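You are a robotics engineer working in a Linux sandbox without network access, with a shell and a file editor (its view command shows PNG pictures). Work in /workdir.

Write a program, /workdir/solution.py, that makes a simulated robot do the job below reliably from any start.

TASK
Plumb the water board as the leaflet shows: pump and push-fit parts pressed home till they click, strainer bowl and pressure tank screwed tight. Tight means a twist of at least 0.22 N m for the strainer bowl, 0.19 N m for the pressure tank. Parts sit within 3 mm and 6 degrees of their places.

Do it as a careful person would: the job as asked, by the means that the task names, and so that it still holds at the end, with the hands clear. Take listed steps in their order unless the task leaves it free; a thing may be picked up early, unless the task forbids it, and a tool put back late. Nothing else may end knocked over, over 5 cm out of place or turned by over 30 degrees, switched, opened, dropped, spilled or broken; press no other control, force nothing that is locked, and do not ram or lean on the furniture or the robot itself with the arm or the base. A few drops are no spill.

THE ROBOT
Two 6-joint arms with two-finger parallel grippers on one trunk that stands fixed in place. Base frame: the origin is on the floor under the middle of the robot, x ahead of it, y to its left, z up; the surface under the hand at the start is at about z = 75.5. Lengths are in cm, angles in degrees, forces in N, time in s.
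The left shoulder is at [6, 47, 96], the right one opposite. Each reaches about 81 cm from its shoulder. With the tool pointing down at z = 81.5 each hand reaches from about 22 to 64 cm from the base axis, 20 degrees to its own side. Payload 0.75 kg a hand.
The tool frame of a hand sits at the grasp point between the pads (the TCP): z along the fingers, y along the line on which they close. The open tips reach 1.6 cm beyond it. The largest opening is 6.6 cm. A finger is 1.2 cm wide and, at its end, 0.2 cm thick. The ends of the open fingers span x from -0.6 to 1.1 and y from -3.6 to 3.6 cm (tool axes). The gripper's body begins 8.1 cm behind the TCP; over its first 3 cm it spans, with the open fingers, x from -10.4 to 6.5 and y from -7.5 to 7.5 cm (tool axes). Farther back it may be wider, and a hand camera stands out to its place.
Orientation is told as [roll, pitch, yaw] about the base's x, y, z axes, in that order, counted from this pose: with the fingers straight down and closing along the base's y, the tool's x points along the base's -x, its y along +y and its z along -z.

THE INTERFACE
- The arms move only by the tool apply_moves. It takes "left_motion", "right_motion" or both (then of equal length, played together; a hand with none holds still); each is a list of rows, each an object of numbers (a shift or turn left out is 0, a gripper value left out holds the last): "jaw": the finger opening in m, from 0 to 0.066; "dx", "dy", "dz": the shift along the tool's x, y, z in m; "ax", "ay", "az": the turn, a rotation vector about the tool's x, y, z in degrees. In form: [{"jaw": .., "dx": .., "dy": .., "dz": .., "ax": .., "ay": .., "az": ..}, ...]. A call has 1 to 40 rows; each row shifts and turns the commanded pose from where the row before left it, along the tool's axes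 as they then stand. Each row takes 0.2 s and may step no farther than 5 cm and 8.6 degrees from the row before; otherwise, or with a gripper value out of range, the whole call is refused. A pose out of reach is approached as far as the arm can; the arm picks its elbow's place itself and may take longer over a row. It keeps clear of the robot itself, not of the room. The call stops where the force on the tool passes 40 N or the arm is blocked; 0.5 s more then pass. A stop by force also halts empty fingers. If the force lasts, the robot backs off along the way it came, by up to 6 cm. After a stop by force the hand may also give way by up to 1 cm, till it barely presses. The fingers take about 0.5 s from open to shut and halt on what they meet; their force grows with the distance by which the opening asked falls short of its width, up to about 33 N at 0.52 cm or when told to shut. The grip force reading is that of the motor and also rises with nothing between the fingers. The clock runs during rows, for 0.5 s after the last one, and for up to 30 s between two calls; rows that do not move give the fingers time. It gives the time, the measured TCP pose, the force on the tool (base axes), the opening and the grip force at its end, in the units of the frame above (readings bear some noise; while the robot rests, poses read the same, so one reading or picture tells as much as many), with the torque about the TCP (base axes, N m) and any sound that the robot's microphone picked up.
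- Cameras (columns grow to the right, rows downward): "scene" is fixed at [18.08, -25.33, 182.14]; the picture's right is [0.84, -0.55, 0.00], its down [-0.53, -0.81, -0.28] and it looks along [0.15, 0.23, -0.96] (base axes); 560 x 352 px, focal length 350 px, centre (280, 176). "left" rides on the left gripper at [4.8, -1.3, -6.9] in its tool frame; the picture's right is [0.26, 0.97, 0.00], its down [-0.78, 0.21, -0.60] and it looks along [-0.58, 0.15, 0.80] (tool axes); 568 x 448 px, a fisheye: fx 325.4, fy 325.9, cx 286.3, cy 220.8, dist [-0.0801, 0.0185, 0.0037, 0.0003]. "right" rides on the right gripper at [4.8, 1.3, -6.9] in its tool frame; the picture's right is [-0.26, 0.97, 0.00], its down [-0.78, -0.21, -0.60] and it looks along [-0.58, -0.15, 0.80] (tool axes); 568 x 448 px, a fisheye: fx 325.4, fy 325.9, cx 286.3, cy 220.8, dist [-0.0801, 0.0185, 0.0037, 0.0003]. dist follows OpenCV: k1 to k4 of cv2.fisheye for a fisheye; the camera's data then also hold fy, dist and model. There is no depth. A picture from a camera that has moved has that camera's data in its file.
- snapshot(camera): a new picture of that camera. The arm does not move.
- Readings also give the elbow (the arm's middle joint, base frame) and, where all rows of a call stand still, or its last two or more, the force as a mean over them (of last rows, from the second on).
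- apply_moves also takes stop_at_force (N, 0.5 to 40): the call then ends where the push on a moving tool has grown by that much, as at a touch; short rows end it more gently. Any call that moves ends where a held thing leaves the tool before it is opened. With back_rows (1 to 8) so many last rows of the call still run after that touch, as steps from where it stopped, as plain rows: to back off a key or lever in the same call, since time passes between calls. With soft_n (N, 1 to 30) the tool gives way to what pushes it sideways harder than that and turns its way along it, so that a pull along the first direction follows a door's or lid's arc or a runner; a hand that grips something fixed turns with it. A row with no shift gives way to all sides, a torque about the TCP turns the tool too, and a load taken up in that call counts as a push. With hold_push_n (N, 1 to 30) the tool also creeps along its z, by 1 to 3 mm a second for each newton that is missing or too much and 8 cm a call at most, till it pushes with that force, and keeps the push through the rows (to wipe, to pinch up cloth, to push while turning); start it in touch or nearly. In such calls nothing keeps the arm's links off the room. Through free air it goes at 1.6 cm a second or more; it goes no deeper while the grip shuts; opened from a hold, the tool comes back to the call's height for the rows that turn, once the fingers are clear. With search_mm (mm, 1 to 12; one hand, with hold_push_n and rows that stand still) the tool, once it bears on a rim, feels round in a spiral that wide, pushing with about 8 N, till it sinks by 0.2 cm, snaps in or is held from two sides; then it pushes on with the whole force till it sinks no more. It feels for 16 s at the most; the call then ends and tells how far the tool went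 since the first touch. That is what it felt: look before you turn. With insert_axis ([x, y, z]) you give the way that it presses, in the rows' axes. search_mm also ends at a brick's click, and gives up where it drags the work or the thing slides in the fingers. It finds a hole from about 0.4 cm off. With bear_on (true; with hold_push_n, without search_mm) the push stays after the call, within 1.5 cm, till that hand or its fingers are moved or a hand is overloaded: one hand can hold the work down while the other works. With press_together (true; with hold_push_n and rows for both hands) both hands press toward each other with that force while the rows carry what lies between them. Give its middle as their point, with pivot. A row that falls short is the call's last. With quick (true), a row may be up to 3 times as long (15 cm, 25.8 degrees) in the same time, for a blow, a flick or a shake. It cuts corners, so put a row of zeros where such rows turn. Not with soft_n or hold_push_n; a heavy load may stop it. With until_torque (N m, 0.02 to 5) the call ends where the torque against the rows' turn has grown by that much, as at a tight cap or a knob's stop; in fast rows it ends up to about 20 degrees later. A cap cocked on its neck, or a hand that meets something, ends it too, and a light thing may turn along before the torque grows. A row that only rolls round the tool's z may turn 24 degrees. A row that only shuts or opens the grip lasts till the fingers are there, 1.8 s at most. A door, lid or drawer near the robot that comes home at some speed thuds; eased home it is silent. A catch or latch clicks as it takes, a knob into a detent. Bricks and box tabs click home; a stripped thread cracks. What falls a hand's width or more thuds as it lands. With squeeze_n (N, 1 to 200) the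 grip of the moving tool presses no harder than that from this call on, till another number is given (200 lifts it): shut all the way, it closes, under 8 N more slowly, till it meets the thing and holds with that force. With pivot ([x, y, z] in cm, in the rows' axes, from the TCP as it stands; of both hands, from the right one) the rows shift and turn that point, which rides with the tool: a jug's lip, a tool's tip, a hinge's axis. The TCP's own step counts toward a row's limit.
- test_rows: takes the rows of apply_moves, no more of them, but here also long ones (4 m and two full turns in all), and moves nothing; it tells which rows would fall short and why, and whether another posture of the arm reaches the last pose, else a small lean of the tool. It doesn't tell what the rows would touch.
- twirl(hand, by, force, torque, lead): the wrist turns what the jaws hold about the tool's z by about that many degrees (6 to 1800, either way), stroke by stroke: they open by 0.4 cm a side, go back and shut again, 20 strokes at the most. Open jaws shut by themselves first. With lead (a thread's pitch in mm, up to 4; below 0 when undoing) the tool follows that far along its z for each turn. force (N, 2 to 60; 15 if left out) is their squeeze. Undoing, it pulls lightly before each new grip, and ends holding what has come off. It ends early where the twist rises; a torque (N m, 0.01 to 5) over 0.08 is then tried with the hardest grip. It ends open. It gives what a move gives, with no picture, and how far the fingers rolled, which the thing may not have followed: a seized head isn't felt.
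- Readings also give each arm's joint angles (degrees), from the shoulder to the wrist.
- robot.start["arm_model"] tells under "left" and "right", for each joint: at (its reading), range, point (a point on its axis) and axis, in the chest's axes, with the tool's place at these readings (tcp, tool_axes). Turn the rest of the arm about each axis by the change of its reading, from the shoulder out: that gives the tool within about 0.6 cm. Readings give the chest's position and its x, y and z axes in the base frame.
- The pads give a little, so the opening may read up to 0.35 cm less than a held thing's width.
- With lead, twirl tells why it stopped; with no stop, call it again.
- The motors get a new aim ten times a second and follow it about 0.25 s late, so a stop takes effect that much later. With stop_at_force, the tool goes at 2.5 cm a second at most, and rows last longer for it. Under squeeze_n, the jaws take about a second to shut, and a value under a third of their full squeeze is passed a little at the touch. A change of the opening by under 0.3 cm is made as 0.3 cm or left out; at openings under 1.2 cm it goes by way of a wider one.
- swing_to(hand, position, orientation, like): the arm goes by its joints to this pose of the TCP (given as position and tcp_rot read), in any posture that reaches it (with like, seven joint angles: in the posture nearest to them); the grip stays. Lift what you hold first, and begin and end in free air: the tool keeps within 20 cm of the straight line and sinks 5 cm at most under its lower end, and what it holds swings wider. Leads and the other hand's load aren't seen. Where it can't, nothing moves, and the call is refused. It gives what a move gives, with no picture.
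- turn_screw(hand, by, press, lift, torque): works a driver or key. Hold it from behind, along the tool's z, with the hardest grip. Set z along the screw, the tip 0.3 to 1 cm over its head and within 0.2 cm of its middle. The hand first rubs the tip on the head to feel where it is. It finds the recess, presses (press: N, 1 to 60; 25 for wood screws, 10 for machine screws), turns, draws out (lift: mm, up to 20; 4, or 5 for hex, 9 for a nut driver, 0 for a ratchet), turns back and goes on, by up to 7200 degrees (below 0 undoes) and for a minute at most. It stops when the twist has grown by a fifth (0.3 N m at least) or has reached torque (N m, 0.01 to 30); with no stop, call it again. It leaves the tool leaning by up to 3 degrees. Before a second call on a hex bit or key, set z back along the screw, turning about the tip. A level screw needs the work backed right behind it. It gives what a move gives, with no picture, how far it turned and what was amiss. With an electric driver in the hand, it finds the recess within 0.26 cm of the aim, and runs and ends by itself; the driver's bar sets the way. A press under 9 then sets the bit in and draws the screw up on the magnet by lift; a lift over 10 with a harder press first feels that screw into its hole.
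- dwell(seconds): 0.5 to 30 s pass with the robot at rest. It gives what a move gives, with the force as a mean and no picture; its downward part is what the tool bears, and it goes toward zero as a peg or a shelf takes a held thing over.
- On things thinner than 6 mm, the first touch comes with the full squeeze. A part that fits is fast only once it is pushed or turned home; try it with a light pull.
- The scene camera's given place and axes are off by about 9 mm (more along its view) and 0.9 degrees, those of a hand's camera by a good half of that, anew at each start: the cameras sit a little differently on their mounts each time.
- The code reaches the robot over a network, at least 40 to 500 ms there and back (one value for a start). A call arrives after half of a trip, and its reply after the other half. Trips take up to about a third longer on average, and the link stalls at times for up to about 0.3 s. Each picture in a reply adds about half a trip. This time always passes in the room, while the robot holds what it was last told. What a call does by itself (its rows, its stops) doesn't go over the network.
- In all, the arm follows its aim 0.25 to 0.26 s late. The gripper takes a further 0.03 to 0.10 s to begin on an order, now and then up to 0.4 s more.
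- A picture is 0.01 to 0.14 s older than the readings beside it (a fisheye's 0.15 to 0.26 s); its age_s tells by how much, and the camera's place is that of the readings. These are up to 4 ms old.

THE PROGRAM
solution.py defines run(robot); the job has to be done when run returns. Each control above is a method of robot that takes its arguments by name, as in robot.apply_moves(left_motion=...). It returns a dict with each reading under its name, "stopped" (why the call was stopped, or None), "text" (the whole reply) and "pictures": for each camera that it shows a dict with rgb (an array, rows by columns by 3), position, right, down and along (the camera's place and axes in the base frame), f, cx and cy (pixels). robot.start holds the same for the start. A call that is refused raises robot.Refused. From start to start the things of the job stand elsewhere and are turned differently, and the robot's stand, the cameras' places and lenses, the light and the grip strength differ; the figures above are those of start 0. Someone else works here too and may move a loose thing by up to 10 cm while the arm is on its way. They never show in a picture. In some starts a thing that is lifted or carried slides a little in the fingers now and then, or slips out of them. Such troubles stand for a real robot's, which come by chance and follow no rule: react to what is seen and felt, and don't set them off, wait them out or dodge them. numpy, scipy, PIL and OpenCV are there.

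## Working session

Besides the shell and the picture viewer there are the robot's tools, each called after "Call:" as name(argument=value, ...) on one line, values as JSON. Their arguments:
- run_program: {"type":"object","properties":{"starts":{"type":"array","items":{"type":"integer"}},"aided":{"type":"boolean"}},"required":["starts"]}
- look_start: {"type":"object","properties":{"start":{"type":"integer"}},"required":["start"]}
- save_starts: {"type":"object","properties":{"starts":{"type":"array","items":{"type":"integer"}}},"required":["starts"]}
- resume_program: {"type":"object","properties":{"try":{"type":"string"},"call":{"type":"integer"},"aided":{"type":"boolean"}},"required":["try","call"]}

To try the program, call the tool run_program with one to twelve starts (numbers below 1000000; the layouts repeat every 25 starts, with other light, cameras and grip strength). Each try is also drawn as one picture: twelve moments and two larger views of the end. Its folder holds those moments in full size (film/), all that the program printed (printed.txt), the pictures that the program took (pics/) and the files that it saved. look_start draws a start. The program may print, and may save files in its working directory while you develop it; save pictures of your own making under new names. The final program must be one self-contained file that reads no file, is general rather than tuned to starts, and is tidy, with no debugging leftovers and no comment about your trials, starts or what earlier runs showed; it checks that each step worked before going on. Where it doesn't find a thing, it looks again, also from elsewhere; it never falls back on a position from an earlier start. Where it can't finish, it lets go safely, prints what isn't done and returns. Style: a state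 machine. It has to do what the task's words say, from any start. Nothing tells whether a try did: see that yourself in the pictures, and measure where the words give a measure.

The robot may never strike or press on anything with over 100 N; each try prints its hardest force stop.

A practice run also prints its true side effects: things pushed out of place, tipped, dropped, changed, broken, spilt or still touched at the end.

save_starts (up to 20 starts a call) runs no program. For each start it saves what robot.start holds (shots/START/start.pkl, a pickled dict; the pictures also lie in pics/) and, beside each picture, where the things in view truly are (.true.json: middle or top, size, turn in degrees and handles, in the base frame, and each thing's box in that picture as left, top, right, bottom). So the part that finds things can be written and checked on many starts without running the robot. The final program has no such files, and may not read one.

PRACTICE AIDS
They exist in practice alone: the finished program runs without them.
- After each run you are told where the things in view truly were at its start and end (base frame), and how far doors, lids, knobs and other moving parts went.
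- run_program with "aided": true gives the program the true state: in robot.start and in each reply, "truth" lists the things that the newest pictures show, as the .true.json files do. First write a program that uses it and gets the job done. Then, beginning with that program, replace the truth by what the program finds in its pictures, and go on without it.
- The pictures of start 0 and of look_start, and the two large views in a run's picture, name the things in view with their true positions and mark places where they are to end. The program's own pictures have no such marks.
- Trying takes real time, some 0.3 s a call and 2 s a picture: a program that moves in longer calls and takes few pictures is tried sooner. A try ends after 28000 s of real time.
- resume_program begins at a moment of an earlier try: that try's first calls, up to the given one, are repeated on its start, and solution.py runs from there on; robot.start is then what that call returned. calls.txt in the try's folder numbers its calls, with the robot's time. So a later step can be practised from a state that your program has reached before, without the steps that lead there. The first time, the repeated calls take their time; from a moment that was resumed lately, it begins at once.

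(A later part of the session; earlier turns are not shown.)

```bash
cd /workdir && cat src/00_head.py src/50_arm.py; cat src/62_find.py
```

```text
"""Plumbs the water board as its leaflet shows.

Lengths are in cm, angles in degrees, forces in N. A pose is a 4 x 4 matrix in the base frame.

The hand cameras place everything: solid models of the board and its parts are fitted to the edges
in their pictures. The same fits correct the arms' kinematics. A planner picks grips that both
reach and clear the surroundings, and a state machine works through the leaflet's steps.
"""
import collections
import contextlib
import copy
import functools
import itertools
import typing

import cv2
import numpy as np
from scipy.sparse.csgraph import dijkstra
from scipy.spatial import ConvexHull
from scipy.spatial.distance import cdist
from scipy.spatial.transform import Rotation

cv2.setNumThreads(1)
# ---------------------------------------------------------------- the arms

UPPER_ARM, FOREARM, HAND, BEND = np.hypot(30, 6), 30.0, 19.97, np.degrees(np.arctan2(30, 6))
FINGERS_DOWN = np.diag([-1.0, 1.0, -1.0])
WRIST_TO_TOOL = shift(HAND, 0, 0) @ turn(Y, -90) @ pose(FINGERS_DOWN)
JOINT_LIMITS = np.array([(-100, -85, 17, -165, 14, -168), (110, 71.3, 152, 165, 112, 168)], float)
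PLAY = np.array([0.13, 0.65, 0.3, 0.08, 0.25, 0.17])           # degrees that friction holds each idle joint back
COMPLIANCE = np.array([0.27, 0.3, 0.19, 1.2, 0.6, 2.5])        # degrees that each joint gives per N m
ERROR_SPREAD = np.array([0.8, 0.4, 0.7, 2.8, 1.8, 2.4, 0.5, 0.3, 0.3, 0.3, 0.3, 0.2, 0.2, 0.08, 0.08, 0.08])
SHOULDER = np.eye(6)[1]
OPEN, FINGERTIP = 6.6, 1.6


def finger_shape(side):
    blade = [(x, side * y, z) for z, xs, ys in ((1.6, (-0.085, 0.955), (0, 0.01)), (-4, (-1.97, 2.05), (0.48, 2.59)))
             for x in xs for y in ys]
    return Shape([Hull(blade, BLACK), Rod((1.6, side * 0.54, -4), (1.6, side * 2.6, -4), 0.6, BLACK, trust=-1),
                  box((-2.6, 2.4), (side * 0.7, side * 3.3), (-9, -3.95), BLACK, trust=-1)], 0.12)


FINGERS = {side: finger_shape(side) for side in (-1, 1)}


def finger_bodies(tool, width):
    return [Body('finger', shape, tool @ shift(0, side * width / 2, 0)) for side, shape in FINGERS.items()]


PALM = Shape([box((-2.6, 2.6), (-7.5, 7.5), (-12, -8), BLACK, trust=-1), box((2.6, 6.5), (-3, 3), (-12, -6.9), BLACK, trust=-1),
              Rod((0, 0, -9), (0, 0, -23), 3.6, BLACK, trust=-1)])


def finger_balls(width):
    """Balls (x, y, z, radius) that fill both fingers, in the tool frame."""
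    balls = []
    for z in (1.5, 1.0, 0.4, -0.3, -1.2, -2.3, -3.6, -5.2, -7.0):
        back = 1.6 - z
        radius = min(0.08 + 0.16 * back, 1.15)
        xs = np.linspace(max(-0.085 - 0.336 * back, -2.7) + radius, 0.955 + 0.21 * back - radius, 3)
        balls += [(x, side * (width / 2 + 0.07 * back + radius), z, radius) for x in xs for side in (-1, 1)]
    return np.array(balls)


PALM_BALLS = np.array([(x, y, z, 1.1) for x in (-1.7, 1.7) for y in (-6.7, 6.7) for z in (-9, -10.6)]
                      + [(0, y, -9.9, 2.4) for y in (-5.7, -2.85, 0, 2.85, 5.7)]
                      + [(4.7, -1, -8, 2.1), (4.7, 1, -8, 2.1), (3.2, 0, -11, 2.3), (-8.2, -0.9, -12, 2.9), (-8.2, 0.9, -12, 2.9),
                         (-4.2, 0, -13, 2.7), (0, 0, -13.5, 3.4), (0, 0, -17, 3.3), (0, 0, -20, 3.8)])


def hand_balls(width):
    return np.vstack([finger_balls(width), PALM_BALLS])


def placed(poses, balls):
    centres = carry(poses, balls[:, :3])
    return np.concatenate([centres, np.broadcast_to(balls[:, 3:], centres.shape[:-1] + (1,))], -1)


class Arm:
    """Kinematics of one arm. Joint angles are as read; poses are true unless they are called nominal."""

    def __init__(self, side, start):
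        self.side, self.sign = side, 1 if side == 'right' else -1
        self.shoulder = np.array(start['chest position']) + (5.97, -47 * self.sign, 0.03)
        self.error = np.zeros(len(ERROR_SPREAD))
        self.load, self.grip, self.handle, self.bias = None, None, None, np.eye(4)
        self.read(start)
        self.trim, self.tried = np.zeros(6), []
        self.guess_aim()
        self.stated_mount = inverse(self.nominal(self.joints)) @ View(start['pictures'][side]).pose
        self.mount = self.stated_mount

    def read(self, reply):
        joints = np.delete(reply[f'{self.side}_joint angles'], 2)
        position = self.nominal(joints)[:3, 3]
        rates = self.jacobian(joints, position)[3:]
        miss = reply[f'{self.side}_position'] - position
        self.joints = joints + rates.T @ np.linalg.solve(rates @ rates.T + 0.1 * np.eye(3), miss)
        self.width = reply[f'{self.side}_width']
        self.force = np.array(reply[f'{self.side}_contact_force'])
        self.torque = np.array(reply[f'{self.side}_ft_torque'])
        self.follow()

    def follow(self):
        """Keeps the load with the hand."""
        if self.load:
            self.load.pose = self.tool @ inverse(self.grip)

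    def _links(self, joints):
        q = np.moveaxis(np.asarray(joints, float), -1, 0)
        upper = shift(self.shoulder) @ turn(Z, self.sign * q[0]) @ turn(Y, q[1] - BEND)
        elbow = upper @ shift(UPPER_ARM, 0, 0) @ turn(Y, q[2] - 90 + BEND)
        wrist = elbow @ shift(FOREARM, 0, 0) @ turn(X, self.sign * q[3])
        return elbow, wrist, wrist @ turn(Y, q[4]) @ turn(X, self.sign * q[5]) @ WRIST_TO_TOOL

    def nominal(self, joints):
        return self._links(joints)[2]

    def nominal_joints(self, tools):
        hand = tools @ inverse(WRIST_TO_TOOL)
        wrist = hand[..., :3, 3] - self.shoulder
        reach = norm(wrist)
        rise = np.degrees(np.arcsin(wrist[..., 2] / reach))
        upper, lower = (np.degrees(np.arccos(np.clip((a * a + reach ** 2 - b * b) / (2 * a * reach), -1, 1)))
                        for a, b in ((UPPER_ARM, FOREARM), (FOREARM, UPPER_ARM)))
        m = inverse(turn(Z, heading(wrist)) @ turn(Y, lower - rise)) @ hand
        wrist_angles = np.degrees([self.sign * np.arctan2(m[..., 1, 0], -m[..., 2, 0]),
                                   np.arccos(np.clip(m[..., 0, 0], -1, 1)),
                                   self.sign * np.arctan2(m[..., 0, 1], m[..., 0, 2])])
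        return np.stack([self.sign * heading(wrist), BEND - rise - upper, 90 - BEND + upper + lower, *wrist_angles], -1)

    def _ends(self, error):
        """How the arm's foot and its hand sit differently from the drawing."""
        foot = nudged(shift(self.shoulder), np.r_[error[9:11], 0, error[6:9]]) @ shift(-self.shoulder)
        return foot, nudged(np.eye(4), np.r_[error[11:13], 0, error[13:16]])

    def forward(self, joints, error=None):
        error = self.error if error is None else error
        foot, hand = self._ends(error)
        return foot @ self.nominal(joints + error[:6]) @ hand

    def solve(self, tools):
        foot, hand = self._ends(self.error)
        return self.nominal_joints(inverse(foot) @ tools @ inverse(hand)) - self.error[:6]

    @property
    def tool(self):
        return self.forward(self.joints)

    @staticmethod
    def slack(joints):
        """Degrees left to the nearest joint limit."""
        return np.minimum(joints - JOINT_LIMITS[0], JOINT_LIMITS[1] - joints).min(-1)

    def jacobian(self, joints, point):
        """The turn of the hand (degrees) and the shift of a point on it for a degree at each joint."""
        elbow, wrist, tool = self._links(joints)
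        axes = np.array([self.sign * Z, elbow[:3, 1], elbow[:3, 1], self.sign * wrist[:3, 0], wrist[:3, 1],
                         self.sign * tool[:3, 2]])
        origins = np.array([self.shoulder, self.shoulder, elbow[:3, 3]] + 3 * [wrist[:3, 3]])
        return np.c_[axes, np.radians(np.cross(axes, point - origins))].T

    def give(self, joints, force, point, torque=(0, 0, 0)):
        """How far the aim must lie beyond the joints for the hand to exert this force and torque."""
        return COMPLIANCE * (np.r_[torque, np.degrees(force) / 100] @ self.jacobian(joints, point))

    def softness(self, point, axis):
        """How far a point of the hand gives along the axis for each newton."""
        return axis @ self.jacobian(self.joints, point)[3:] @ self.give(self.joints, axis, point)

    def arc(self, point):
        """How a point of the hand moves as the shoulder sinks by a degree."""
        return self.jacobian(self.joints, point)[3:, 1]

    def sag(self, joints):
        """How far the weight of the arm and its load bends each joint."""
        tool = self.nominal(joints)
        own = np.array([0, -0.25 - 0.025 * norm(tool[:2, 3] - self.shoulder[:2]), -0.2, 0, -0.1, 0])
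        return own + self.give(joints, (self.load.weight if self.load else 0) * Z, tool[:3, 3])

    def lag(self, joints):
        """How far the aim lies beyond the joints at rest, friction aside."""
        return self.sag(joints) + self.trim

    def guess_aim(self):
        self.aim, self.aim_known = self.joints + self.lag(self.joints), False

    @property
    def play(self):
        """Degrees that friction holds each joint back; at the shoulder it grows with the weight."""
        return PLAY + 0.36 * SHOULDER * np.abs(self.sag(self.joints))

    @property
    def strain(self):
        """How far the aim pulls each joint against its friction and against what the hand touches."""
        return self.aim - self.joints - self.lag(self.joints)

    def learn(self, slid):
        """Corrects the lag after a move in free air. slid is the way of each joint that has just slid slowly."""
        excess = self.strain - np.where(slid, self.play * slid, np.clip(self.strain, -self.play, self.play))
        self.trim = np.clip(self.trim + 0.3 * excess, -0.9, 0.9)

    def staleness(self, tools):
        """A cost for tool poses that are like those already tried with this part."""
        cost = np.zeros(len(tools))
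        for tool in self.tried:
            turned = np.degrees(np.arccos(np.clip((np.einsum('nij,ij->n', tools[:, :3, :3], tool[:3, :3]) - 1) / 2, -1, 1)))
            cost += 5 * np.exp(-(turned / 25) ** 2 - (norm(tools[:, :3, 3] - tool[:3, 3]) / 5) ** 2)
        return cost

    def balls(self, joints, width):
        """Balls that fill the hand and the arm at each of a stack of postures."""
        elbow, wrist, _ = self._links(joints)
        along = np.array([(x, 0, 0, 3.6) for x in (0, 6, 12, 18, 24)])
        return np.concatenate([placed(self.forward(joints), hand_balls(width)), placed(elbow, along)], -2)

    def rows_to(self, aims, pace=1.0):
        """Rows that take the aim through these postures, none longer than pace times the limit."""
        rows = []
        for aim in aims:
            count = max(1, int(np.ceil(norm(aim - self.aim) / 30 / pace)))
            while True:
                poses = self.nominal(self.aim + np.linspace(0, 1, count + 1)[:, None] * (aim - self.aim))
                steps = inverse(poses[:-1]) @ poses[1:]
                turns = Rotation.from_matrix(steps[:, :3, :3]).as_rotvec(degrees=True)
                excess = max(norm(steps[:, :3, 3]).max() / 4.9, norm(turns).max() / 8.5) / pace
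                if excess <= 1:
                    break
                count = max(count + 1, int(count * excess))
            rows += [dict(zip(('dx', 'dy', 'dz', 'ax', 'ay', 'az'), map(float, (*step[:3, 3] / 100, *rotation))))
                     for step, rotation in zip(steps, turns)]
            self.aim = aim
        return rows
# ---------------------------------------------------------------- finding things

CELL, CORNER, CELLS = 0.6, np.array([18.0, -78.0, TABLE + 0.2]), (120, 260, 16)


def resting_poses(part):
    """The ways in which a part can rest on a level surface, with its middle over the origin."""
    points, tilts = part.shape.edges(part.shape.middle + 1000 * Y)[0] - part.shape.middle, np.arange(-2, 183, 2)
    poses = []
    for spin in np.arange(0, 360 / part.folds, 90) if part.folds else [0]:
        turns = turn(Y, tilts) @ turn(Z, spin)
        heights = -carry(turns, points)[..., 2].min(1)
        masses = heights + part.top_heavy * turns[:, 2, 2]
        for k in range(1, len(tilts) - 1):
            stable = masses[k] <= masses[max(k - 5, 0):k + 6].min()
            if stable and (spin == 0 or 0 < tilts[k] < 180) and not (part.two_ended and tilts[k] > 170):
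                poses.append((heights[k], shift(0, 0, heights[k]) @ turns[k] @ shift(-part.shape.middle)))
    lowest = min(height for height, _ in poses)
    return [rest for k, (height, rest) in enumerate(poses) if k == 0 or height < 1.5 * lowest]


def swatches(body, count=40):
    """Points spread just under a body's upper surface, and their colours."""
    spots = np.c_[grid(*2 * [np.linspace(-1, 1, 41) * body.shape.reach]), np.zeros(41 * 41)]
    found = []
    for way in [Z] + [unit(Z + side) for side in (X, Y, -X, -Y)]:
        eye = body.middle + 100 * way
        rays = unit(carry(frame(way, X + Y, body.middle), spots) - eye)
        depth, colour, _, index = cast([body], eye, rays)
        found.append(np.c_[eye + rays[index == 0] * (depth[index == 0, None] + 0.3), colour[index == 0]])
    found = np.vstack(found)
    return np.hsplit(found[np.random.default_rng(0).choice(len(found), count)], 2)


def alike(tones, wanted, paler=1.0, richer=1.0):
    """How much each tone is like the wanted one, or a paler or richer shade of it, from 0 to 1."""
    hues, hue = tones[..., 1:], wanted[..., 1:]
    miss = hues - hue * np.clip(dot(hues, hue) / (dot(hue, hue) + 1e-6), paler, richer)[..., None]
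    spread = 0.14 + 0.15 * norm(hue - tone(WOOD)[1:])
    return np.exp(-0.5 * (dot(miss, miss) / spread ** 2 + ((tones[..., 0] - wanted[..., 0]) / 0.45) ** 2))


class Survey:
    """A set of views, searched for things that aren't among the known bodies."""

    def __init__(self, views, known):
        self.views, self.known, self.volumes = views, known, {}

    def evidence(self):
        """For each view: its tones, how unexplained they are, the cells that it sees and their pixels."""
        centres, evidence = CORNER + CELL * np.indices(CELLS).reshape(3, -1).T, []
        for view in self.views:
            columns, rows = view.size // 3
            pixels = grid(np.arange(rows), np.arange(columns))[:, ::-1] * 3 + 1
            rays = view.rays(pixels)
            depth, colour, trust, index = cast([*self.known, *view.hand], view.position, rays)
            tones = tone(cv2.resize(view.rgb[:3 * rows, :3 * columns], (columns, rows), interpolation=cv2.INTER_AREA))
            tones, level = tones.reshape(-1, 3), (view.on_level(pixels, TABLE) - CORNER) / CELL
            wood = (index < 0) & ((level > 0) & (level < CELLS))[:, :2].all(1) & (norm(tones - tone(WOOD)) < 0.7)
            if wood.sum() > 100:
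                tones = tones - np.median(tones[wood], 0) + tone(WOOD)
            at = view.project(centres)
            cells = np.flatnonzero(view.shows(at))
            at = (at[cells] // 3).astype(np.int32) @ np.array([1, columns], np.int32)
            free = norm(centres[cells] - view.position) < depth[at] + 0.5
            evidence.append((tones, 1 - alike(tones, tone(colour)), cells[free].astype(np.int32), at[free]))
        return evidence

    def volume(self, colour):
        """For each cell, how well the views agree that something new of this colour stands out there."""
        if colour not in self.volumes:
            total, count = np.zeros(np.prod(CELLS), np.float32), np.full(np.prod(CELLS), 0.5, np.float32)
            for tones, new, cells, at in self.evidence:
                total[cells] += (alike(tones, tone(colour), 0.7, 1.5) * new)[at]
                count[cells] += 1
            agreed = (total / count).reshape(CELLS)
            self.volumes[colour] = (agreed - cv2.blur(agreed, (25, 25))).ravel()
        return self.volumes[colour]

    def guesses(self, part, count):
        """The poses at rest at which the part's colours agree best with the views."""
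        places = np.indices(CELLS[:2]).reshape(2, -1).T
        places = places[(np.abs(CORNER[:2] + CELL * places - self.known[0].position[:2] - (7, 0)) < (27, 60)).all(1)]
        spots = np.c_[CORNER[:2] + CELL * places, np.full(len(places), TABLE + 0.5)]
        levels = np.full(len(places), TABLE)
        for body in self.known:
            if body.name in ('board', 'rack', 'holder'):
                levels[body.distance(spots, 1.0) < 0] = body.position[2]
        strides = np.array([CELLS[1] * CELLS[2], CELLS[2], 1])
        starts = places @ strides[:2] + np.round((levels - TABLE) / CELL).astype(int)
        chosen = []
        for rest in resting_poses(part):
            points, colours = swatches(Body('guess', part.shape, rest))
            low = points[:, 2] < 7
            volumes = [self.volume(tuple(colour)) for colour in colours[low]]
            weights = np.minimum(norm(tone(colours[low]) - tone(WOOD)), 1) ** 2
            found, yaws = [], np.arange(0, 360, 15) if part.folds or abs(rest[2, 2]) < 0.99 else [0]
            for yaw in yaws:
                jumps = np.maximum(np.round((carry(turn(Z, yaw), points[low]) - 0.2 * Z) / CELL), (-99, -99, 0)).astype(int)
                scores = np.average([volume.take(starts + jump, mode='clip')
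                                     for volume, jump in zip(volumes, jumps @ strides)], 0, weights)
                for _ in range(3 if len(yaws) > 1 else 20):
                    best = scores.argmax()
                    found.append((scores[best], shift(*spots[best, :2], levels[best]) @ turn(Z, yaw) @ rest))
                    scores[norm(spots - spots[best]) < 2] = -1
            chosen += [item for item in sorted(found, key=lambda item: -item[0])[:24] if self.is_free(part, item[1])]
        best = max([score for score, _ in chosen], default=0)
        judged = [self.glance(part, guess, score / best) for score, guess in chosen if score > 0.25 * best]
        chosen = []
        for _, guess in sorted(judged, key=lambda item: -item[0]):
            if len(chosen) < count and all(unlikeness(part, guess, other) > 0.3 * part.shape.reach for other in chosen):
                chosen.append(guess)
        return chosen

    def is_free(self, part, guess):
        marks = carry(guess, part.shape.marks)
        return all(np.mean(body.distance(marks, 0.0) < -0.4) < 0.1 for body in self.known)

    def glance(self, part, guess, colours):
        """A quick rating of a guess by its edges, and the guess shifted to where they agree best."""
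        part.pose = guess
        poses = translations(grid(steps(0.6, 0.2), steps(0.6, 0.2), [0])) @ guess
        scores = sum((best_pose(view, part, [], poses, 2.5, 50) for view in self.showing(part)[:3]), np.zeros(len(poses)))
        return scores.max() / 3 + 0.2 * colours, poses[scores.argmax()]

    def showing(self, body):
        """The views that show the body past the fingers, the nearest first."""
        marks, shown = carry(body.pose, body.shape.marks[:12]), []
        for view in sorted(self.views, key=lambda view: norm(view.position - body.middle)):
            inside = view.shows(view.project(marks))
            if len(shown) < 8 and inside.mean() > 0.3:
                clear = cast(view.hand, view.position, unit(marks - view.position))[0] > norm(marks - view.position)
                shown += [view] * bool((inside & clear).mean() > 0.4)
        return shown

    def nearest(self, body, count):
        """The views that show most of the body's edges."""
        return sorted(self.showing(body), key=lambda view: -Outline(view, body, self.known).weights.sum())[:count]

    def check(self, body, guess, doubt):
        """Fits the body from the guess on; tells the share of its edges that were found."""
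        body.pose = guess
        views = [copy.copy(view) for view in self.nearest(body, 4)]
        fit = Fit(views, [body], {body: doubt} | dict.fromkeys(views, CAMERA), self.known, spreads=(8, 4, 2.5, 1.5))
        share, count = fit.support()
        return share * count / (count + 5), body.pose

    def find_stand(self, stand, around):
        """Searches the neighbourhood of a pose for one of the big things that stay on the table."""
        stand.pose = around
        poses = np.concatenate([translations(grid(steps(12, 0.8), steps(12, 0.8), [0])) @ around @ turn(Z, yaw)
                                for yaw in steps(20, 4)])
        scores, found = sum(best_pose(view, stand, self.known, poses, 6, 100) for view in self.nearest(stand, 3)), []
        for _ in range(3):
            guess = poses[np.argmax(scores)]
            scores = scores * (norm(poses[:, :3, 3] - guess[:3, 3]) > 2)
            found.append(self.check(stand, guess, stiffness((0.05, 0.05, 4), (1, 1, 0.05))))
        share, stand.pose = max(found, key=lambda item: item[0])
        return share

    def find_at_home(self, part, home):
        """Tells whether the part is where its stand keeps it."""
        share, _ = self.check(part, home, stiffness((0.3, 0.3, 10), 0.3))
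        part.pose, part.leans = levelled(part, home), False
        return share > part.faint

    def find_part(self, part):
        """Tries the part wherever its colours show; tells the share of its edges at the best place."""
        found = [(*self.check(part, guess, stiffness((5, 5, 12), (0.8, 0.8, 0.3))), guess) for guess in self.guesses(part, 4)]
        share, leaning, guess = max(found, key=lambda item: item[0], default=(0, None, None))
        if leaning is None:
            part.pose = None
            return 0
        upright = swing(carry(leaning, part.shape.middle), leaning[:3, :3] @ guess[2, :3], Z) @ leaning
        part.leans = self.check(part, upright, stiffness((0.2, 0.2, 12), (0.8, 0.8, 0.3)))[0] < share - 0.06
        part.pose = leaning if part.leans else levelled(part, guess)
        return share


def levelled(part, rest):
    """The part's pose, brought to the height that it has when it rests on its support."""
    return shift(0, 0, carry(rest, part.shape.middle)[2] - part.middle[2]) @ part.pose


def unlikeness(part, a, b):
    """How far the part's ends lie apart between two poses, apart from turns that don't show."""
    ends = part.shape.middle + part.shape.reach * np.array([Z, -Z, X * (part.folds == 1), Y * (part.folds == 1)])
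    gap = norm(carry(a, ends) - carry(b, ends)).max()
    return max(gap, part.shape.reach * norm(np.cross(a[:3, 1], b[:3, 1]))) if part.folds == 2 else gap


def homes(part, rack, holder):
    """The poses in which the two stands keep a part."""
    colour = part.name.split()[0]
    places = {'ring': (rack, -4.5, 0.5, 0.8, 0), 'bowl': (rack, -11.5, 4, 0, 0), 'tank': (holder, 4, -4, -1, 0),
              'long link': (holder, -6, 0, -1.7, 0), 'short link': (holder, 3.25, 4.5, -1.7, 90),
              f'{colour} riser': (rack, 3.5, {'blue': -5.2, 'red': 5.2}.get(colour, 0), -1.8, 0),
              f'{colour} valve': (rack, 11.5, {'red': -5.2, 'green': 5.2}.get(colour, 0), 0, 0)}
    if part.name not in places:
        return []
    stand, x, y, z, yaw = places[part.name]
    return [stand.pose @ shift(x, y, z) @ turn(Z, yaw)]
```

```bash
cd /workdir && for s in 13 17; do grep -n -B7 "something is in the way" runs/041_start$s/log.txt | cut -c1-230; echo; done; grep -l "in the way" runs/04*/log.txt runs/039*/log.txt
```

```text
427- 476 turned 1037 h=0.36 xy=[0.08 0.04] tilt=[-0.16 0.35 -40.51] F=[-15.50 -21.10 5.00] T=[0.23 -0.36 0.28] w=5.47 s=
428- 479 settle miss=[-0.13 -0.10 -0.03] tilt=0.43 strain=[-0.09 -1.48 0.50 0.10 0.10 -0.36] trim=[0.23 0.24 -0.05 0.02 -0.07 0.26]
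429- 480 settle miss=[-0.02 0.01 0.06] tilt=0.39 strain=[0.16 -1.38 0.38 -0.07 0.19 -0.28] trim=[0.24 0.22 -0.02 -0.04 -0.09 0.21]
430- 482 turned 1077 h=0.36 xy=[0.10 0.01] tilt=[-0.09 -0.14 -40.01] F=[-14.80 -21.10 4.10] T=[0.36 -0.35 0.41] w=5.47 s=
431- 485 settle miss=[-0.06 0.02 -0.05] tilt=0.15 strain=[-0.07 -1.28 0.28 0.09 -0.10 -0.16] trim=[0.24 0.22 -0.02 -0.04 -0.09 0.21]
432- 487 turned 1089 h=0.37 xy=[0.12 0.02] tilt=[-0.28 -0.25 -11.72] F=[6.00 8.60 4.50] T=[-0.64 0.11 -0.59] w=5.50 s=
433- 490 settle miss=[0.17 0.21 1.04] tilt=0.81 strain=[-0.00 -2.03 -0.16 -0.19 0.25 -0.01] trim=[0.24 0.22 -0.02 -0.04 -0.09 0.21]
434: 491 TROUBLE something is in the way of the right arm 

47-  84 dipped h=0.72 xy=[-0.03 0.21] tilt=[0.62 0.28 -0.17] F=[12.50 8.70 7.50] T=[-0.23 0.80 0.24] w=4.80 s=
48-  85 dipped h=0.72 xy=[-0.04 0.19] tilt=[0.56 0.32 -0.50] F=[8.60 4.90 9.20] T=[0.09 0.35 0.09] w=4.80 s=
49-  86 dipped h=0.71 xy=[-0.06 0.18] tilt=[0.56 0.33 -0.50] F=[8.60 8.40 8.10] T=[-0.17 0.43 0.07] w=4.80 s=
50-  86 == dip pump t=168.40 cpu=40.03 real=10:55:00
51-  87 drawn 3 h=0.89 xy=[-0.02 0.34] tilt=[0.90 0.28 -0.66] F=[10.00 7.60 -15.60] T=[-0.17 0.33 0.04] w=4.80 s=
52-  88 drawn 5 h=1.11 xy=[0.08 0.64] tilt=[1.53 0.16 -0.71] F=[6.10 5.60 -17.70] T=[0.06 -0.22 -0.01] w=4.80 s=
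53-  89 settle miss=[0.32 0.15 1.08] tilt=1.07 strain=[-0.02 -2.67 0.23 -0.36 0.33 0.02] trim=[0.10 0.02 -0.08 0.46 0.04 -0.07]
54:  90 TROUBLE something is in the way of the right arm 

runs/040_start1/log.txt
runs/040_start2/log.txt
runs/040_start4/log.txt
runs/040_start8/log.txt
runs/040_start9/log.txt
runs/041_start13/log.txt
runs/041_start17/log.txt
runs/039_start22/log.txt
```

```bash
cd /workdir && for s in 040_start1 040_start2 040_start4 040_start8 040_start9 039_start22; do grep -B2 "something is in the way" runs/$s/log.txt | grep -v TROUBLE | cut -c1-150; echo; done; python3 tmp/w.py 041 15 0 2000 | grep -n "stop" | head -20
```

```text
 482 spot share=0.51 n=66 step=[-0.34 0.22 0.04 -0.04 -0.07 0.01] pic=103 err=[0.09 -0.00 0.03] tilt 0.4/0
 482 settle miss=[0.83 0.63 2.65] tilt=0.57 strain=[-0.04 -0.76 -2.94 0.76 3.90 -1.01] trim=[0.00 0.00 0.00 0.00 0.00 0.00]
--
 736 spot share=0.78 n=67 step=[0.41 -0.39 -12.13 0.06 -0.15 0.10] pic=136 err=[0.21 0.06 0.01] tilt 0.5/2
 736 settle miss=[0.42 0.80 2.09] tilt=2.95 strain=[-0.71 -3.07 4.45 3.29 -1.90 -4.31] trim=[0.00 0.00 0.00 0.00 0.00 0.00]
--
 753 spot share=0.80 n=69 step=[0.34 -0.36 5.66 -0.06 0.02 0.01] pic=138 err=[0.08 0.05 -0.07] tilt 0.5/0
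 753 settle miss=[0.37 0.77 2.05] tilt=2.83 strain=[-0.82 -2.86 4.04 3.43 -1.94 -4.10] trim=[0.00 0.00 0.00 0.00 0.00 0.00]
--
 770 spot share=0.70 n=60 step=[-0.01 -0.23 4.58 0.08 -0.07 0.07] pic=140 err=[0.09 0.16 -0.00] tilt 0.4/5
 770 settle miss=[0.51 0.86 2.17] tilt=2.33 strain=[-0.73 -2.92 3.87 2.99 -1.36 -3.71] trim=[0.00 0.00 0.00 0.00 0.00 0.00]
--
 803 spot share=0.75 n=54 step=[0.49 0.16 -0.13 -0.07 0.09 0.36] pic=144 err=[0.27 0.02 -0.67] tilt 62.3/60
 803 settle miss=[0.49 1.04 1.89] tilt=2.11 strain=[-1.17 -2.61 3.25 2.53 -0.82 -3.55] trim=[0.00 0.00 0.00 0.00 0.00 0.00]
--
 846 drawn 3 h=2.18 xy=[1.15 -2.29] tilt=[-3.75 -0.85 0.28] F=[-16.60 12.70 1.20] T=[-0.01 -0.14 -0.05] w=1.06 s=
 847 settle miss=[-0.13 0.61 1.70] tilt=1.21 strain=[-0.26 -4.13 2.99 -0.99 -0.09 -0.00] trim=[-0.42 -0.90 0.90 -0.90 -0.90 0.90]
--
 868 spot share=0.82 n=49 step=[-0.04 0.37 0.82 -0.01 0.07 0.06] pic=159 err=[0.07 -0.03 -0.05] tilt 0.4/1
 868 settle miss=[-0.77 0.68 0.31] tilt=2.97 strain=[-0.38 -2.79 0.77 -3.44 1.74 3.69] trim=[0.00 0.00 0.00 0.00 0.00 0.00]
--
 885 spot share=0.79 n=44 step=[-0.04 0.79 0.73 0.01 0.08 0.06] pic=161 err=[0.11 -0.03 -0.04] tilt 0.8/2
 885 settle miss=[-0.71 0.64 0.35] tilt=3.13 strain=[-0.39 -2.70 0.77 -2.83 1.84 3.01] trim=[0.00 0.00 0.00 0.00 0.00 0.00]
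--
 902 spot share=0.73 n=44 step=[0.03 0.25 0.22 -0.03 0.10 0.02] pic=163 err=[0.14 0.01 -0.06] tilt 0.2/0
 902 settle miss=[-0.73 0.75 0.41] tilt=2.85 strain=[-0.46 -2.84 0.69 -3.10 1.83 3.54] trim=[0.00 0.00 0.00 0.00 0.00 0.00]
--
 919 spot share=0.75 n=44 step=[0.06 -0.15 -0.41 0.08 -0.04 -0.04] pic=165 err=[0.18 -0.06 -0.11] tilt 0.1/0
 919 settle miss=[-0.69 0.63 0.33] tilt=2.40 strain=[-0.53 -2.79 0.77 -2.76 1.82 3.12] trim=[0.00 0.00 0.00 0.00 0.00 0.00]
--
 936 spot share=0.81 n=47 step=[0.05 -0.06 -0.31 -0.05 -0.00 -0.03] pic=167 err=[0.06 -0.04 -0.09] tilt 0.2/0
 936 settle miss=[-0.58 0.70 0.46] tilt=2.43 strain=[-0.56 -2.63 0.00 -3.04 2.16 3.41] trim=[0.00 0.00 0.00 0.00 0.00 0.00]

 218 spot share=0.50 n=39 step=[0.57 0.68 17.11 -0.29 0.09 0.41] pic=53 err=[-0.50 0.15 0.51] tilt 1.0/0
 218 settle miss=[0.05 -0.20 1.73] tilt=1.24 strain=[-0.20 0.65 -3.24 0.30 3.26 -1.13] trim=[0.00 0.00 0.00 0.00 0.00 0.00]

 421 spot share=0.59 n=76 step=[-0.08 -0.03 -0.88 -0.02 -0.05 0.05] pic=113 err=[0.38 0.61 -0.01] tilt 0.1/0
 421 settle miss=[0.44 0.69 1.55] tilt=3.17 strain=[0.53 -0.99 0.48 -0.41 -2.06 1.52] trim=[0.00 0.00 0.00 0.00 0.00 0.00]
--
 643 == dip gauge t=1279.20 cpu=166.13 real=09:40:43
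 644 settle miss=[-0.04 0.20 -0.59] tilt=0.41 strain=[0.11 0.32 3.13 -0.24 -2.40 0.42] trim=[0.00 0.00 0.00 0.00 0.00 0.00]
--
 652 == dip gauge t=1295.70 cpu=166.83 real=09:41:29
 653 settle miss=[0.01 0.13 -0.49] tilt=0.57 strain=[-0.22 0.15 3.42 0.54 -2.75 -0.52] trim=[0.00 0.00 0.00 0.00 0.00 0.00]
--
 972 == dip red valve t=1910.30 cpu=211.79 real=10:01:46
 973 settle miss=[-0.34 0.31 -1.06] tilt=0.86 strain=[-0.16 -1.21 2.32 0.01 -1.49 0.20] trim=[-0.20 -0.13 0.90 0.36 -0.90 -0.51]
--
 980 == dip red valve t=1919.70 cpu=212.42 real=10:02:08
 981 settle miss=[-0.27 0.50 -1.36] tilt=0.77 strain=[-0.05 -1.34 3.14 -0.21 -2.28 0.31] trim=[0.00 0.00 0.00 0.00 0.00 0.00]

 381 == screw tank t=645.50 cpu=80.52 real=09:08:13
 384 settle miss=[0.24 0.18 0.24] tilt=0.84 strain=[-0.10 2.37 -3.17 -0.01 1.33 0.03] trim=[-0.05 0.39 -0.90 -0.25 0.65 0.49]

 163 == dip screen t=274.00 cpu=78.86 real=08:51:25
 164 settle miss=[0.12 -0.26 1.13] tilt=1.49 strain=[-0.17 -0.52 0.84 0.49 -0.57 -0.12] trim=[0.45 -0.90 0.38 -0.68 -0.51 0.88]
--
 223 turned 290 h=0.37 xy=[0.04 -0.05] tilt=[0.05 -0.29 69.57] F=[3.30 -4.90 24.10] T=[0.14 -0.15 -0.01] w=4.54 s=
 227 settle miss=[0.22 -0.38 1.17] tilt=1.29 strain=[0.25 -2.41 -0.00 0.23 0.03 0.35] trim=[0.26 -0.90 0.53 -0.52 -0.44 0.30]
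--
 234 spot share=0.63 n=49 step=[0.19 -0.35 -1.41 0.38 0.06 -0.05] pic=64 err=[1.01 0.19 -0.48] tilt 0.4/0
 234 settle miss=[0.57 -0.39 1.20] tilt=2.51 strain=[0.33 -1.26 0.57 0.12 -0.46 0.20] trim=[0.00 0.00 0.00 0.00 0.00 0.00]
--
 375 spot share=0.74 n=98 step=[-0.14 0.21 -0.19 -0.07 0.03 -0.01] pic=85 err=[0.65 0.15 0.14] tilt 23.4/24
 375 settle miss=[-0.49 -0.08 1.71] tilt=2.62 strain=[1.20 -1.35 0.61 -1.80 -0.43 1.63] trim=[0.00 0.00 0.00 0.00 0.00 0.00]
--
 387 spot share=0.74 n=97 step=[-0.20 -0.05 -0.25 -0.07 -0.02 0.06] pic=89 err=[0.68 0.17 0.11] tilt 23.3/24
 387 settle miss=[-0.37 -0.15 1.50] tilt=2.93 strain=[1.08 -1.32 0.88 -1.69 -0.89 1.58] trim=[0.00 0.00 0.00 0.00 0.00 0.00]
--
 399 spot share=0.74 n=97 step=[-0.23 0.03 -0.29 -0.07 -0.04 0.01] pic=93 err=[0.66 0.21 0.17] tilt 23.7/24
 399 settle miss=[-0.40 -0.08 1.49] tilt=2.56 strain=[1.14 -1.37 0.82 -1.82 -0.42 1.77] trim=[0.00 0.00 0.00 0.00 0.00 0.00]
--
 411 spot share=0.75 n=98 step=[-0.32 0.06 -0.30 -0.08 -0.06 0.02] pic=97 err=[0.61 0.14 0.12] tilt 23.5/24
 411 settle miss=[-0.38 -0.12 1.53] tilt=2.90 strain=[1.05 -1.39 0.82 -1.65 -0.65 1.62] trim=[0.00 0.00 0.00 0.00 0.00 0.00]
--
 423 spot share=0.75 n=98 step=[-0.29 0.11 -0.27 -0.07 -0.02 0.04] pic=101 err=[0.70 0.15 0.15] tilt 23.7/24
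 423 settle miss=[-0.40 -0.06 1.47] tilt=2.85 strain=[1.15 -1.45 1.08 -1.89 -0.83 1.85] trim=[0.00 0.00 0.00 0.00 0.00 0.00]
--
 548 spot share=0.82 n=37 step=[-0.07 0.05 -0.42 -0.04 0.05 0.04] pic=115 err=[0.81 0.39 -0.22] tilt 90.1/90
 548 settle miss=[0.52 -0.27 1.18] tilt=2.76 strain=[-0.14 -1.81 1.06 1.17 -0.80 -0.42] trim=[0.00 0.00 0.00 0.00 0.00 0.00]
--
 567 spot share=0.83 n=39 step=[-0.04 0.03 -0.21 0.02 0.06 0.01] pic=117 err=[0.83 0.39 -0.22] tilt 90.1/90
 567 settle miss=[0.50 -0.12 1.15] tilt=2.69 strain=[-0.28 -1.91 1.27 1.20 -0.87 -0.89] trim=[0.00 0.00 0.00 0.00 0.00 0.00]
--
 586 spot share=0.85 n=41 step=[-0.11 0.08 0.04 0.00 0.12 -0.02] pic=119 err=[0.77 0.42 -0.27] tilt 90.2/90
 586 settle miss=[0.51 -0.06 1.24] tilt=2.78 strain=[-0.33 -2.07 1.21 1.27 -0.74 -1.10] trim=[0.00 0.00 0.00 0.00 0.00 0.00]
--
 603 spot share=0.81 n=38 step=[-0.06 0.04 -0.33 0.03 0.03 0.11] pic=121 err=[0.82 0.36 -0.17] tilt 90.1/90
 603 settle miss=[0.52 -0.11 1.27] tilt=2.77 strain=[-0.31 -1.97 1.36 1.07 -1.00 -0.93] trim=[0.00 0.00 0.00 0.00 0.00 0.00]
--
 620 spot share=0.84 n=40 step=[-0.06 0.05 0.03 0.00 0.09 0.06] pic=123 err=[0.80 0.43 -0.19] tilt 90.1/90
 620 settle miss=[0.51 -0.16 1.25] tilt=2.70 strain=[-0.18 -1.96 1.22 1.19 -0.82 -1.03] trim=[0.00 0.00 0.00 0.00 0.00 0.00]
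--
 629 spot share=0.73 n=33 step=[-0.11 0.07 2.84 0.10 -0.55 -0.11] pic=125 err=[0.73 0.18 -0.02] tilt 0.5/0
 629 settle miss=[0.65 -1.44 1.85] tilt=3.14 strain=[0.07 -1.77 0.46 1.97 0.61 -1.30] trim=[0.00 0.00 0.00 0.00 0.00 0.00]
--
 653 creep mark=0.66 miss=[0.55 -0.30 1.62] F=[-11.60 3.30 6.40] lag=0.52
 653 settle miss=[0.51 -0.80 1.19] tilt=2.35 strain=[0.22 -1.04 0.06 0.90 0.13 -0.58] trim=[-0.03 -0.90 0.59 0.90 0.45 -0.77]
--
 705 spot share=0.88 n=54 step=[0.03 -0.02 -0.09 0.02 0.00 0.10] pic=138 err=[0.77 0.08 -0.06] tilt 0.1/0
 705 settle miss=[0.67 -0.55 1.62] tilt=2.28 strain=[-0.11 -0.97 -0.60 1.28 0.71 -0.71] trim=[-0.06 -0.90 0.90 0.72 -0.51 -0.77]
--
 722 spot share=0.80 n=50 step=[-0.03 0.05 -0.17 -0.03 0.05 0.01] pic=140 err=[0.68 0.28 -0.06] tilt 0.1/0
 722 settle miss=[0.47 0.11 1.94] tilt=2.90 strain=[0.02 -2.34 1.45 -0.57 -0.57 0.80] trim=[0.00 0.00 0.00 0.00 0.00 0.00]
--
 740 settle miss=[-0.10 0.11 0.88] tilt=1.15 strain=[-0.07 -2.25 1.10 -0.32 -0.36 0.59] trim=[0.02 -0.47 0.34 -0.10 -0.05 0.18]
 741 settle miss=[0.00 0.03 0.96] tilt=1.19 strain=[0.19 -2.33 1.01 -0.31 -0.44 0.44] trim=[0.05 -0.90 0.65 -0.20 -0.13 0.30]
--
 758 spot share=0.90 n=55 step=[0.12 0.04 -0.12 0.00 -0.03 0.17] pic=144 err=[0.78 0.04 -0.08] tilt 0.2/0
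 758 settle miss=[0.54 -0.66 2.08] tilt=3.12 strain=[-0.13 -1.98 1.18 2.11 -0.10 -1.65] trim=[0.00 0.00 0.00 0.00 0.00 0.00]
--
 775 spot share=0.76 n=42 step=[-0.07 0.19 -0.35 -0.07 0.05 0.02] pic=146 err=[0.65 0.30 -0.10] tilt 0.2/0
 775 settle miss=[0.49 0.20 2.18] tilt=2.83 strain=[-0.12 -2.60 1.43 -0.47 -0.43 0.56] trim=[0.00 0.00 0.00 0.00 0.00 0.00]
--
 783 spot share=0.76 n=46 step=[-0.07 0.15 0.05 -0.05 0.00 0.09] pic=148 err=[0.89 0.18 -0.13] tilt 0.3/0
 783 settle miss=[0.75 -0.19 1.82] tilt=3.45 strain=[-0.48 -2.17 0.66 1.85 -1.39 -1.65] trim=[0.00 0.00 0.00 0.00 0.00 0.00]
--
 800 spot share=0.73 n=46 step=[-0.24 0.13 -0.04 0.11 0.00 0.17] pic=150 err=[0.98 0.22 -0.08] tilt 0.4/0
 800 settle miss=[0.81 -0.13 1.84] tilt=3.14 strain=[-0.47 -2.10 0.55 1.75 -0.93 -1.47] trim=[0.00 0.00 0.00 0.00 0.00 0.00]
--
 817 spot share=0.77 n=46 step=[-0.02 0.14 -0.12 -0.03 -0.01 0.14] pic=152 err=[0.89 0.19 -0.09] tilt 0.3/0
 817 settle miss=[0.65 -0.15 1.71] tilt=2.87 strain=[-0.55 -1.92 0.47 2.06 -0.84 -1.98] trim=[0.00 0.00 0.00 0.00 0.00 0.00]
--
 834 spot share=0.76 n=45 step=[-0.11 0.11 0.35 0.02 -0.04 0.17] pic=154 err=[0.89 0.17 -0.11] tilt 0.1/0
 834 settle miss=[0.75 -0.09 1.75] tilt=3.02 strain=[-0.67 -1.92 0.50 2.19 -0.92 -2.41] trim=[0.00 0.00 0.00 0.00 0.00 0.00]
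--
 851 spot share=0.76 n=45 step=[-0.10 0.10 0.31 0.09 -0.02 0.11] pic=156 err=[0.91 0.17 -0.14] tilt 0.2/0
 851 settle miss=[0.86 -0.23 1.80] tilt=3.37 strain=[-0.46 -2.10 0.61 2.08 -1.21 -2.01] trim=[0.00 0.00 0.00 0.00 0.00 0.00]
--
 859 spot share=0.67 n=40 step=[0.12 0.10 -0.31 0.08 0.03 -0.02] pic=158 err=[0.82 0.14 -0.08] tilt 0.1/0
 859 settle miss=[1.13 -0.35 2.05] tilt=3.49 strain=[-0.31 -2.11 0.67 0.47 -1.00 -0.30] trim=[0.00 0.00 0.00 0.00 0.00 0.00]
--
 876 spot share=0.53 n=31 step=[-0.02 0.12 0.04 0.16 -0.03 -0.16] pic=160 err=[0.84 0.13 -0.17] tilt 0.1/0
 876 settle miss=[0.91 -0.29 1.60] tilt=2.92 strain=[-0.29 -1.95 0.41 0.35 -0.91 -0.64] trim=[0.00 0.00 0.00 0.00 0.00 0.00]
--
 893 spot share=0.56 n=33 step=[-0.11 0.11 0.20 0.12 -0.07 -0.09] pic=162 err=[0.78 0.12 -0.10] tilt 0.2/0
 893 settle miss=[0.68 -0.34 1.62] tilt=3.14 strain=[-0.11 -2.18 1.03 0.16 -1.45 0.11] trim=[0.00 0.00 0.00 0.00 0.00 0.00]
--
 910 spot share=0.54 n=32 step=[0.02 0.11 -0.26 0.09 0.00 -0.05] pic=164 err=[0.78 0.16 -0.10] tilt 0.1/0
 910 settle miss=[0.72 -0.29 1.57] tilt=2.98 strain=[-0.24 -1.91 0.68 0.59 -1.22 -0.19] trim=[0.00 0.00 0.00 0.00 0.00 0.00]
--
 927 spot share=0.55 n=33 step=[0.06 0.01 0.02 0.06 -0.04 -0.00] pic=166 err=[0.80 0.14 -0.09] tilt 0.0/0
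 927 settle miss=[0.67 -0.49 1.79] tilt=3.41 strain=[0.02 -2.22 0.95 0.29 -1.57 0.10] trim=[0.00 0.00 0.00 0.00 0.00 0.00]
--
 935 spot share=0.65 n=83 step=[0.26 0.05 0.03 0.09 0.06 0.12] pic=168 err=[0.72 0.26 0.08] tilt 0.1/0
 935 settle miss=[0.50 -0.44 1.84] tilt=2.74 strain=[-0.20 -1.68 0.91 3.26 -0.32 -2.50] trim=[0.00 0.00 0.00 0.00 0.00 0.00]
--
 952 spot share=0.71 n=85 step=[0.09 0.28 -0.21 0.06 0.00 0.01] pic=170 err=[0.62 0.22 -0.01] tilt 0.2/0
 952 settle miss=[0.93 -0.50 2.12] tilt=3.22 strain=[-0.19 -1.73 0.84 3.23 -0.27 -2.66] trim=[0.00 0.00 0.00 0.00 0.00 0.00]
--
 969 spot share=0.67 n=79 step=[0.11 0.39 -0.29 -0.05 0.00 0.07] pic=172 err=[0.56 0.21 0.01] tilt 0.3/0
 969 settle miss=[0.91 -0.53 2.23] tilt=3.30 strain=[-0.11 -1.77 0.88 3.27 -0.60 -2.45] trim=[0.00 0.00 0.00 0.00 0.00 0.00]
--
 986 spot share=0.61 n=76 step=[0.25 0.32 -0.07 -0.06 0.06 0.00] pic=174 err=[0.56 0.24 -0.05] tilt 0.2/0
 986 settle miss=[0.57 -0.44 1.97] tilt=2.84 strain=[-0.18 -1.84 0.74 3.23 -0.42 -2.25] trim=[0.00 0.00 0.00 0.00 0.00 0.00]
--
1003 spot share=0.69 n=86 step=[0.30 0.35 -0.20 -0.08 0.02 0.01] pic=176 err=[0.56 0.24 -0.04] tilt 0.1/0
1003 settle miss=[0.57 -0.51 2.06] tilt=2.49 strain=[-0.13 -1.82 0.98 2.67 0.14 -1.98] trim=[0.00 0.00 0.00 0.00 0.00 0.00]
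--
1011 spot share=0.56 n=81 step=[-0.11 0.04 -0.81 -0.02 0.10 0.02] pic=178 err=[0.51 0.22 0.01] tilt 0.2/0
1011 settle miss=[0.33 -0.24 2.13] tilt=2.91 strain=[-0.18 -2.33 1.75 1.10 -0.92 -0.60] trim=[0.00 0.00 0.00 0.00 0.00 0.00]
--
1028 spot share=0.54 n=76 step=[-0.18 0.16 -0.46 -0.02 0.04 0.08] pic=180 err=[0.46 0.18 0.03] tilt 0.3/0
1028 settle miss=[0.59 -0.36 2.35] tilt=3.81 strain=[-0.21 -2.60 2.09 1.15 -2.05 -0.57] trim=[0.00 0.00 0.00 0.00 0.00 0.00]
--
1045 spot share=0.53 n=74 step=[-0.15 0.15 -0.21 -0.02 0.00 0.07] pic=182 err=[0.46 0.19 -0.00] tilt 0.3/0
1045 settle miss=[0.55 -0.31 2.38] tilt=3.57 strain=[-0.16 -2.67 2.10 0.68 -1.83 -0.22] trim=[0.00 0.00 0.00 0.00 0.00 0.00]
--
1062 spot share=0.53 n=74 step=[-0.12 0.21 -0.03 -0.02 -0.03 0.06] pic=184 err=[0.48 0.16 -0.02] tilt 0.4/0
1062 settle miss=[0.58 -0.27 2.44] tilt=3.40 strain=[-0.30 -2.68 1.96 0.93 -1.55 -0.76] trim=[0.00 0.00 0.00 0.00 0.00 0.00]
--
1079 spot share=0.54 n=79 step=[-0.13 0.50 -0.50 -0.03 0.01 0.04] pic=186 err=[0.49 0.18 -0.03] tilt 0.6/0
1079 settle miss=[0.28 -0.14 2.05] tilt=2.67 strain=[-0.28 -2.60 2.52 0.99 -1.62 -0.46] trim=[0.00 0.00 0.00 0.00 0.00 0.00]
--
1087 spot share=0.64 n=96 step=[-0.07 0.10 -0.67 -0.08 0.02 0.05] pic=188 err=[0.55 0.22 -0.02] tilt 0.2/0
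1087 settle miss=[0.02 -0.16 1.85] tilt=3.01 strain=[-0.47 -2.57 2.80 2.01 -1.65 -1.59] trim=[0.00 0.00 0.00 0.00 0.00 0.00]
--
1104 spot share=0.68 n=100 step=[-0.01 -0.03 0.13 -0.06 -0.02 0.02] pic=190 err=[0.57 0.17 -0.01] tilt 0.1/0
1104 settle miss=[0.35 -0.21 2.22] tilt=3.09 strain=[-0.35 -2.58 1.86 1.26 -1.09 -1.06] trim=[0.00 0.00 0.00 0.00 0.00 0.00]
--
1121 spot share=0.66 n=96 step=[-0.08 0.17 -0.07 -0.05 0.04 -0.03] pic=192 err=[0.57 0.21 -0.04] tilt 0.1/0
1121 settle miss=[0.26 -0.25 2.02] tilt=3.06 strain=[-0.15 -2.59 2.25 1.05 -1.51 -0.31] trim=[0.00 0.00 0.00 0.00 0.00 0.00]
--
1138 spot share=0.66 n=97 step=[-0.12 0.15 0.04 -0.03 0.01 -0.05] pic=194 err=[0.55 0.15 -0.08] tilt 0.2/0
1138 settle miss=[0.23 -0.23 1.96] tilt=3.04 strain=[-0.20 -2.63 2.37 1.04 -1.53 -0.41] trim=[0.00 0.00 0.00 0.00 0.00 0.00]
--
1155 spot share=0.65 n=96 step=[-0.09 0.08 -0.20 -0.06 0.04 0.02] pic=196 err=[0.55 0.20 -0.02] tilt 0.2/0
1155 settle miss=[0.27 -0.34 2.00] tilt=3.01 strain=[-0.08 -2.39 1.98 1.07 -1.31 -0.32] trim=[0.00 0.00 0.00 0.00 0.00 0.00]

1090 drawn 12 h=1.04 xy=[-0.21 -0.45] tilt=[-1.65 0.80 0.87] F=[1.20 2.00 -14.50] T=[-0.01 0.03 -0.04] w=4.69 s=
1091 settle miss=[0.35 0.54 1.32] tilt=1.56 strain=[0.09 -2.13 -0.16 0.45 -0.36 0.09] trim=[0.00 0.00 0.00 0.00 0.00 0.00]

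346:480 == pick stop
355:492 TROUBLE fingers missed stop
356:492 == recover stop
357:499 == locate stop
359:509 == pick stop
363:513 TROUBLE stop is not in its place
364:513 == recover stop
365:514 == locate stop
367:524 == pick stop
375:533 == lift stop
376:534 == inspect stop
380:535 == set_down stop
382:543 == again stop
383:543 == pick stop
386:546 TROUBLE stop is not in its place
387:546 == recover stop
388:547 == locate stop
390:557 == pick stop
399:568 == lift stop
400:569 == inspect stop
```

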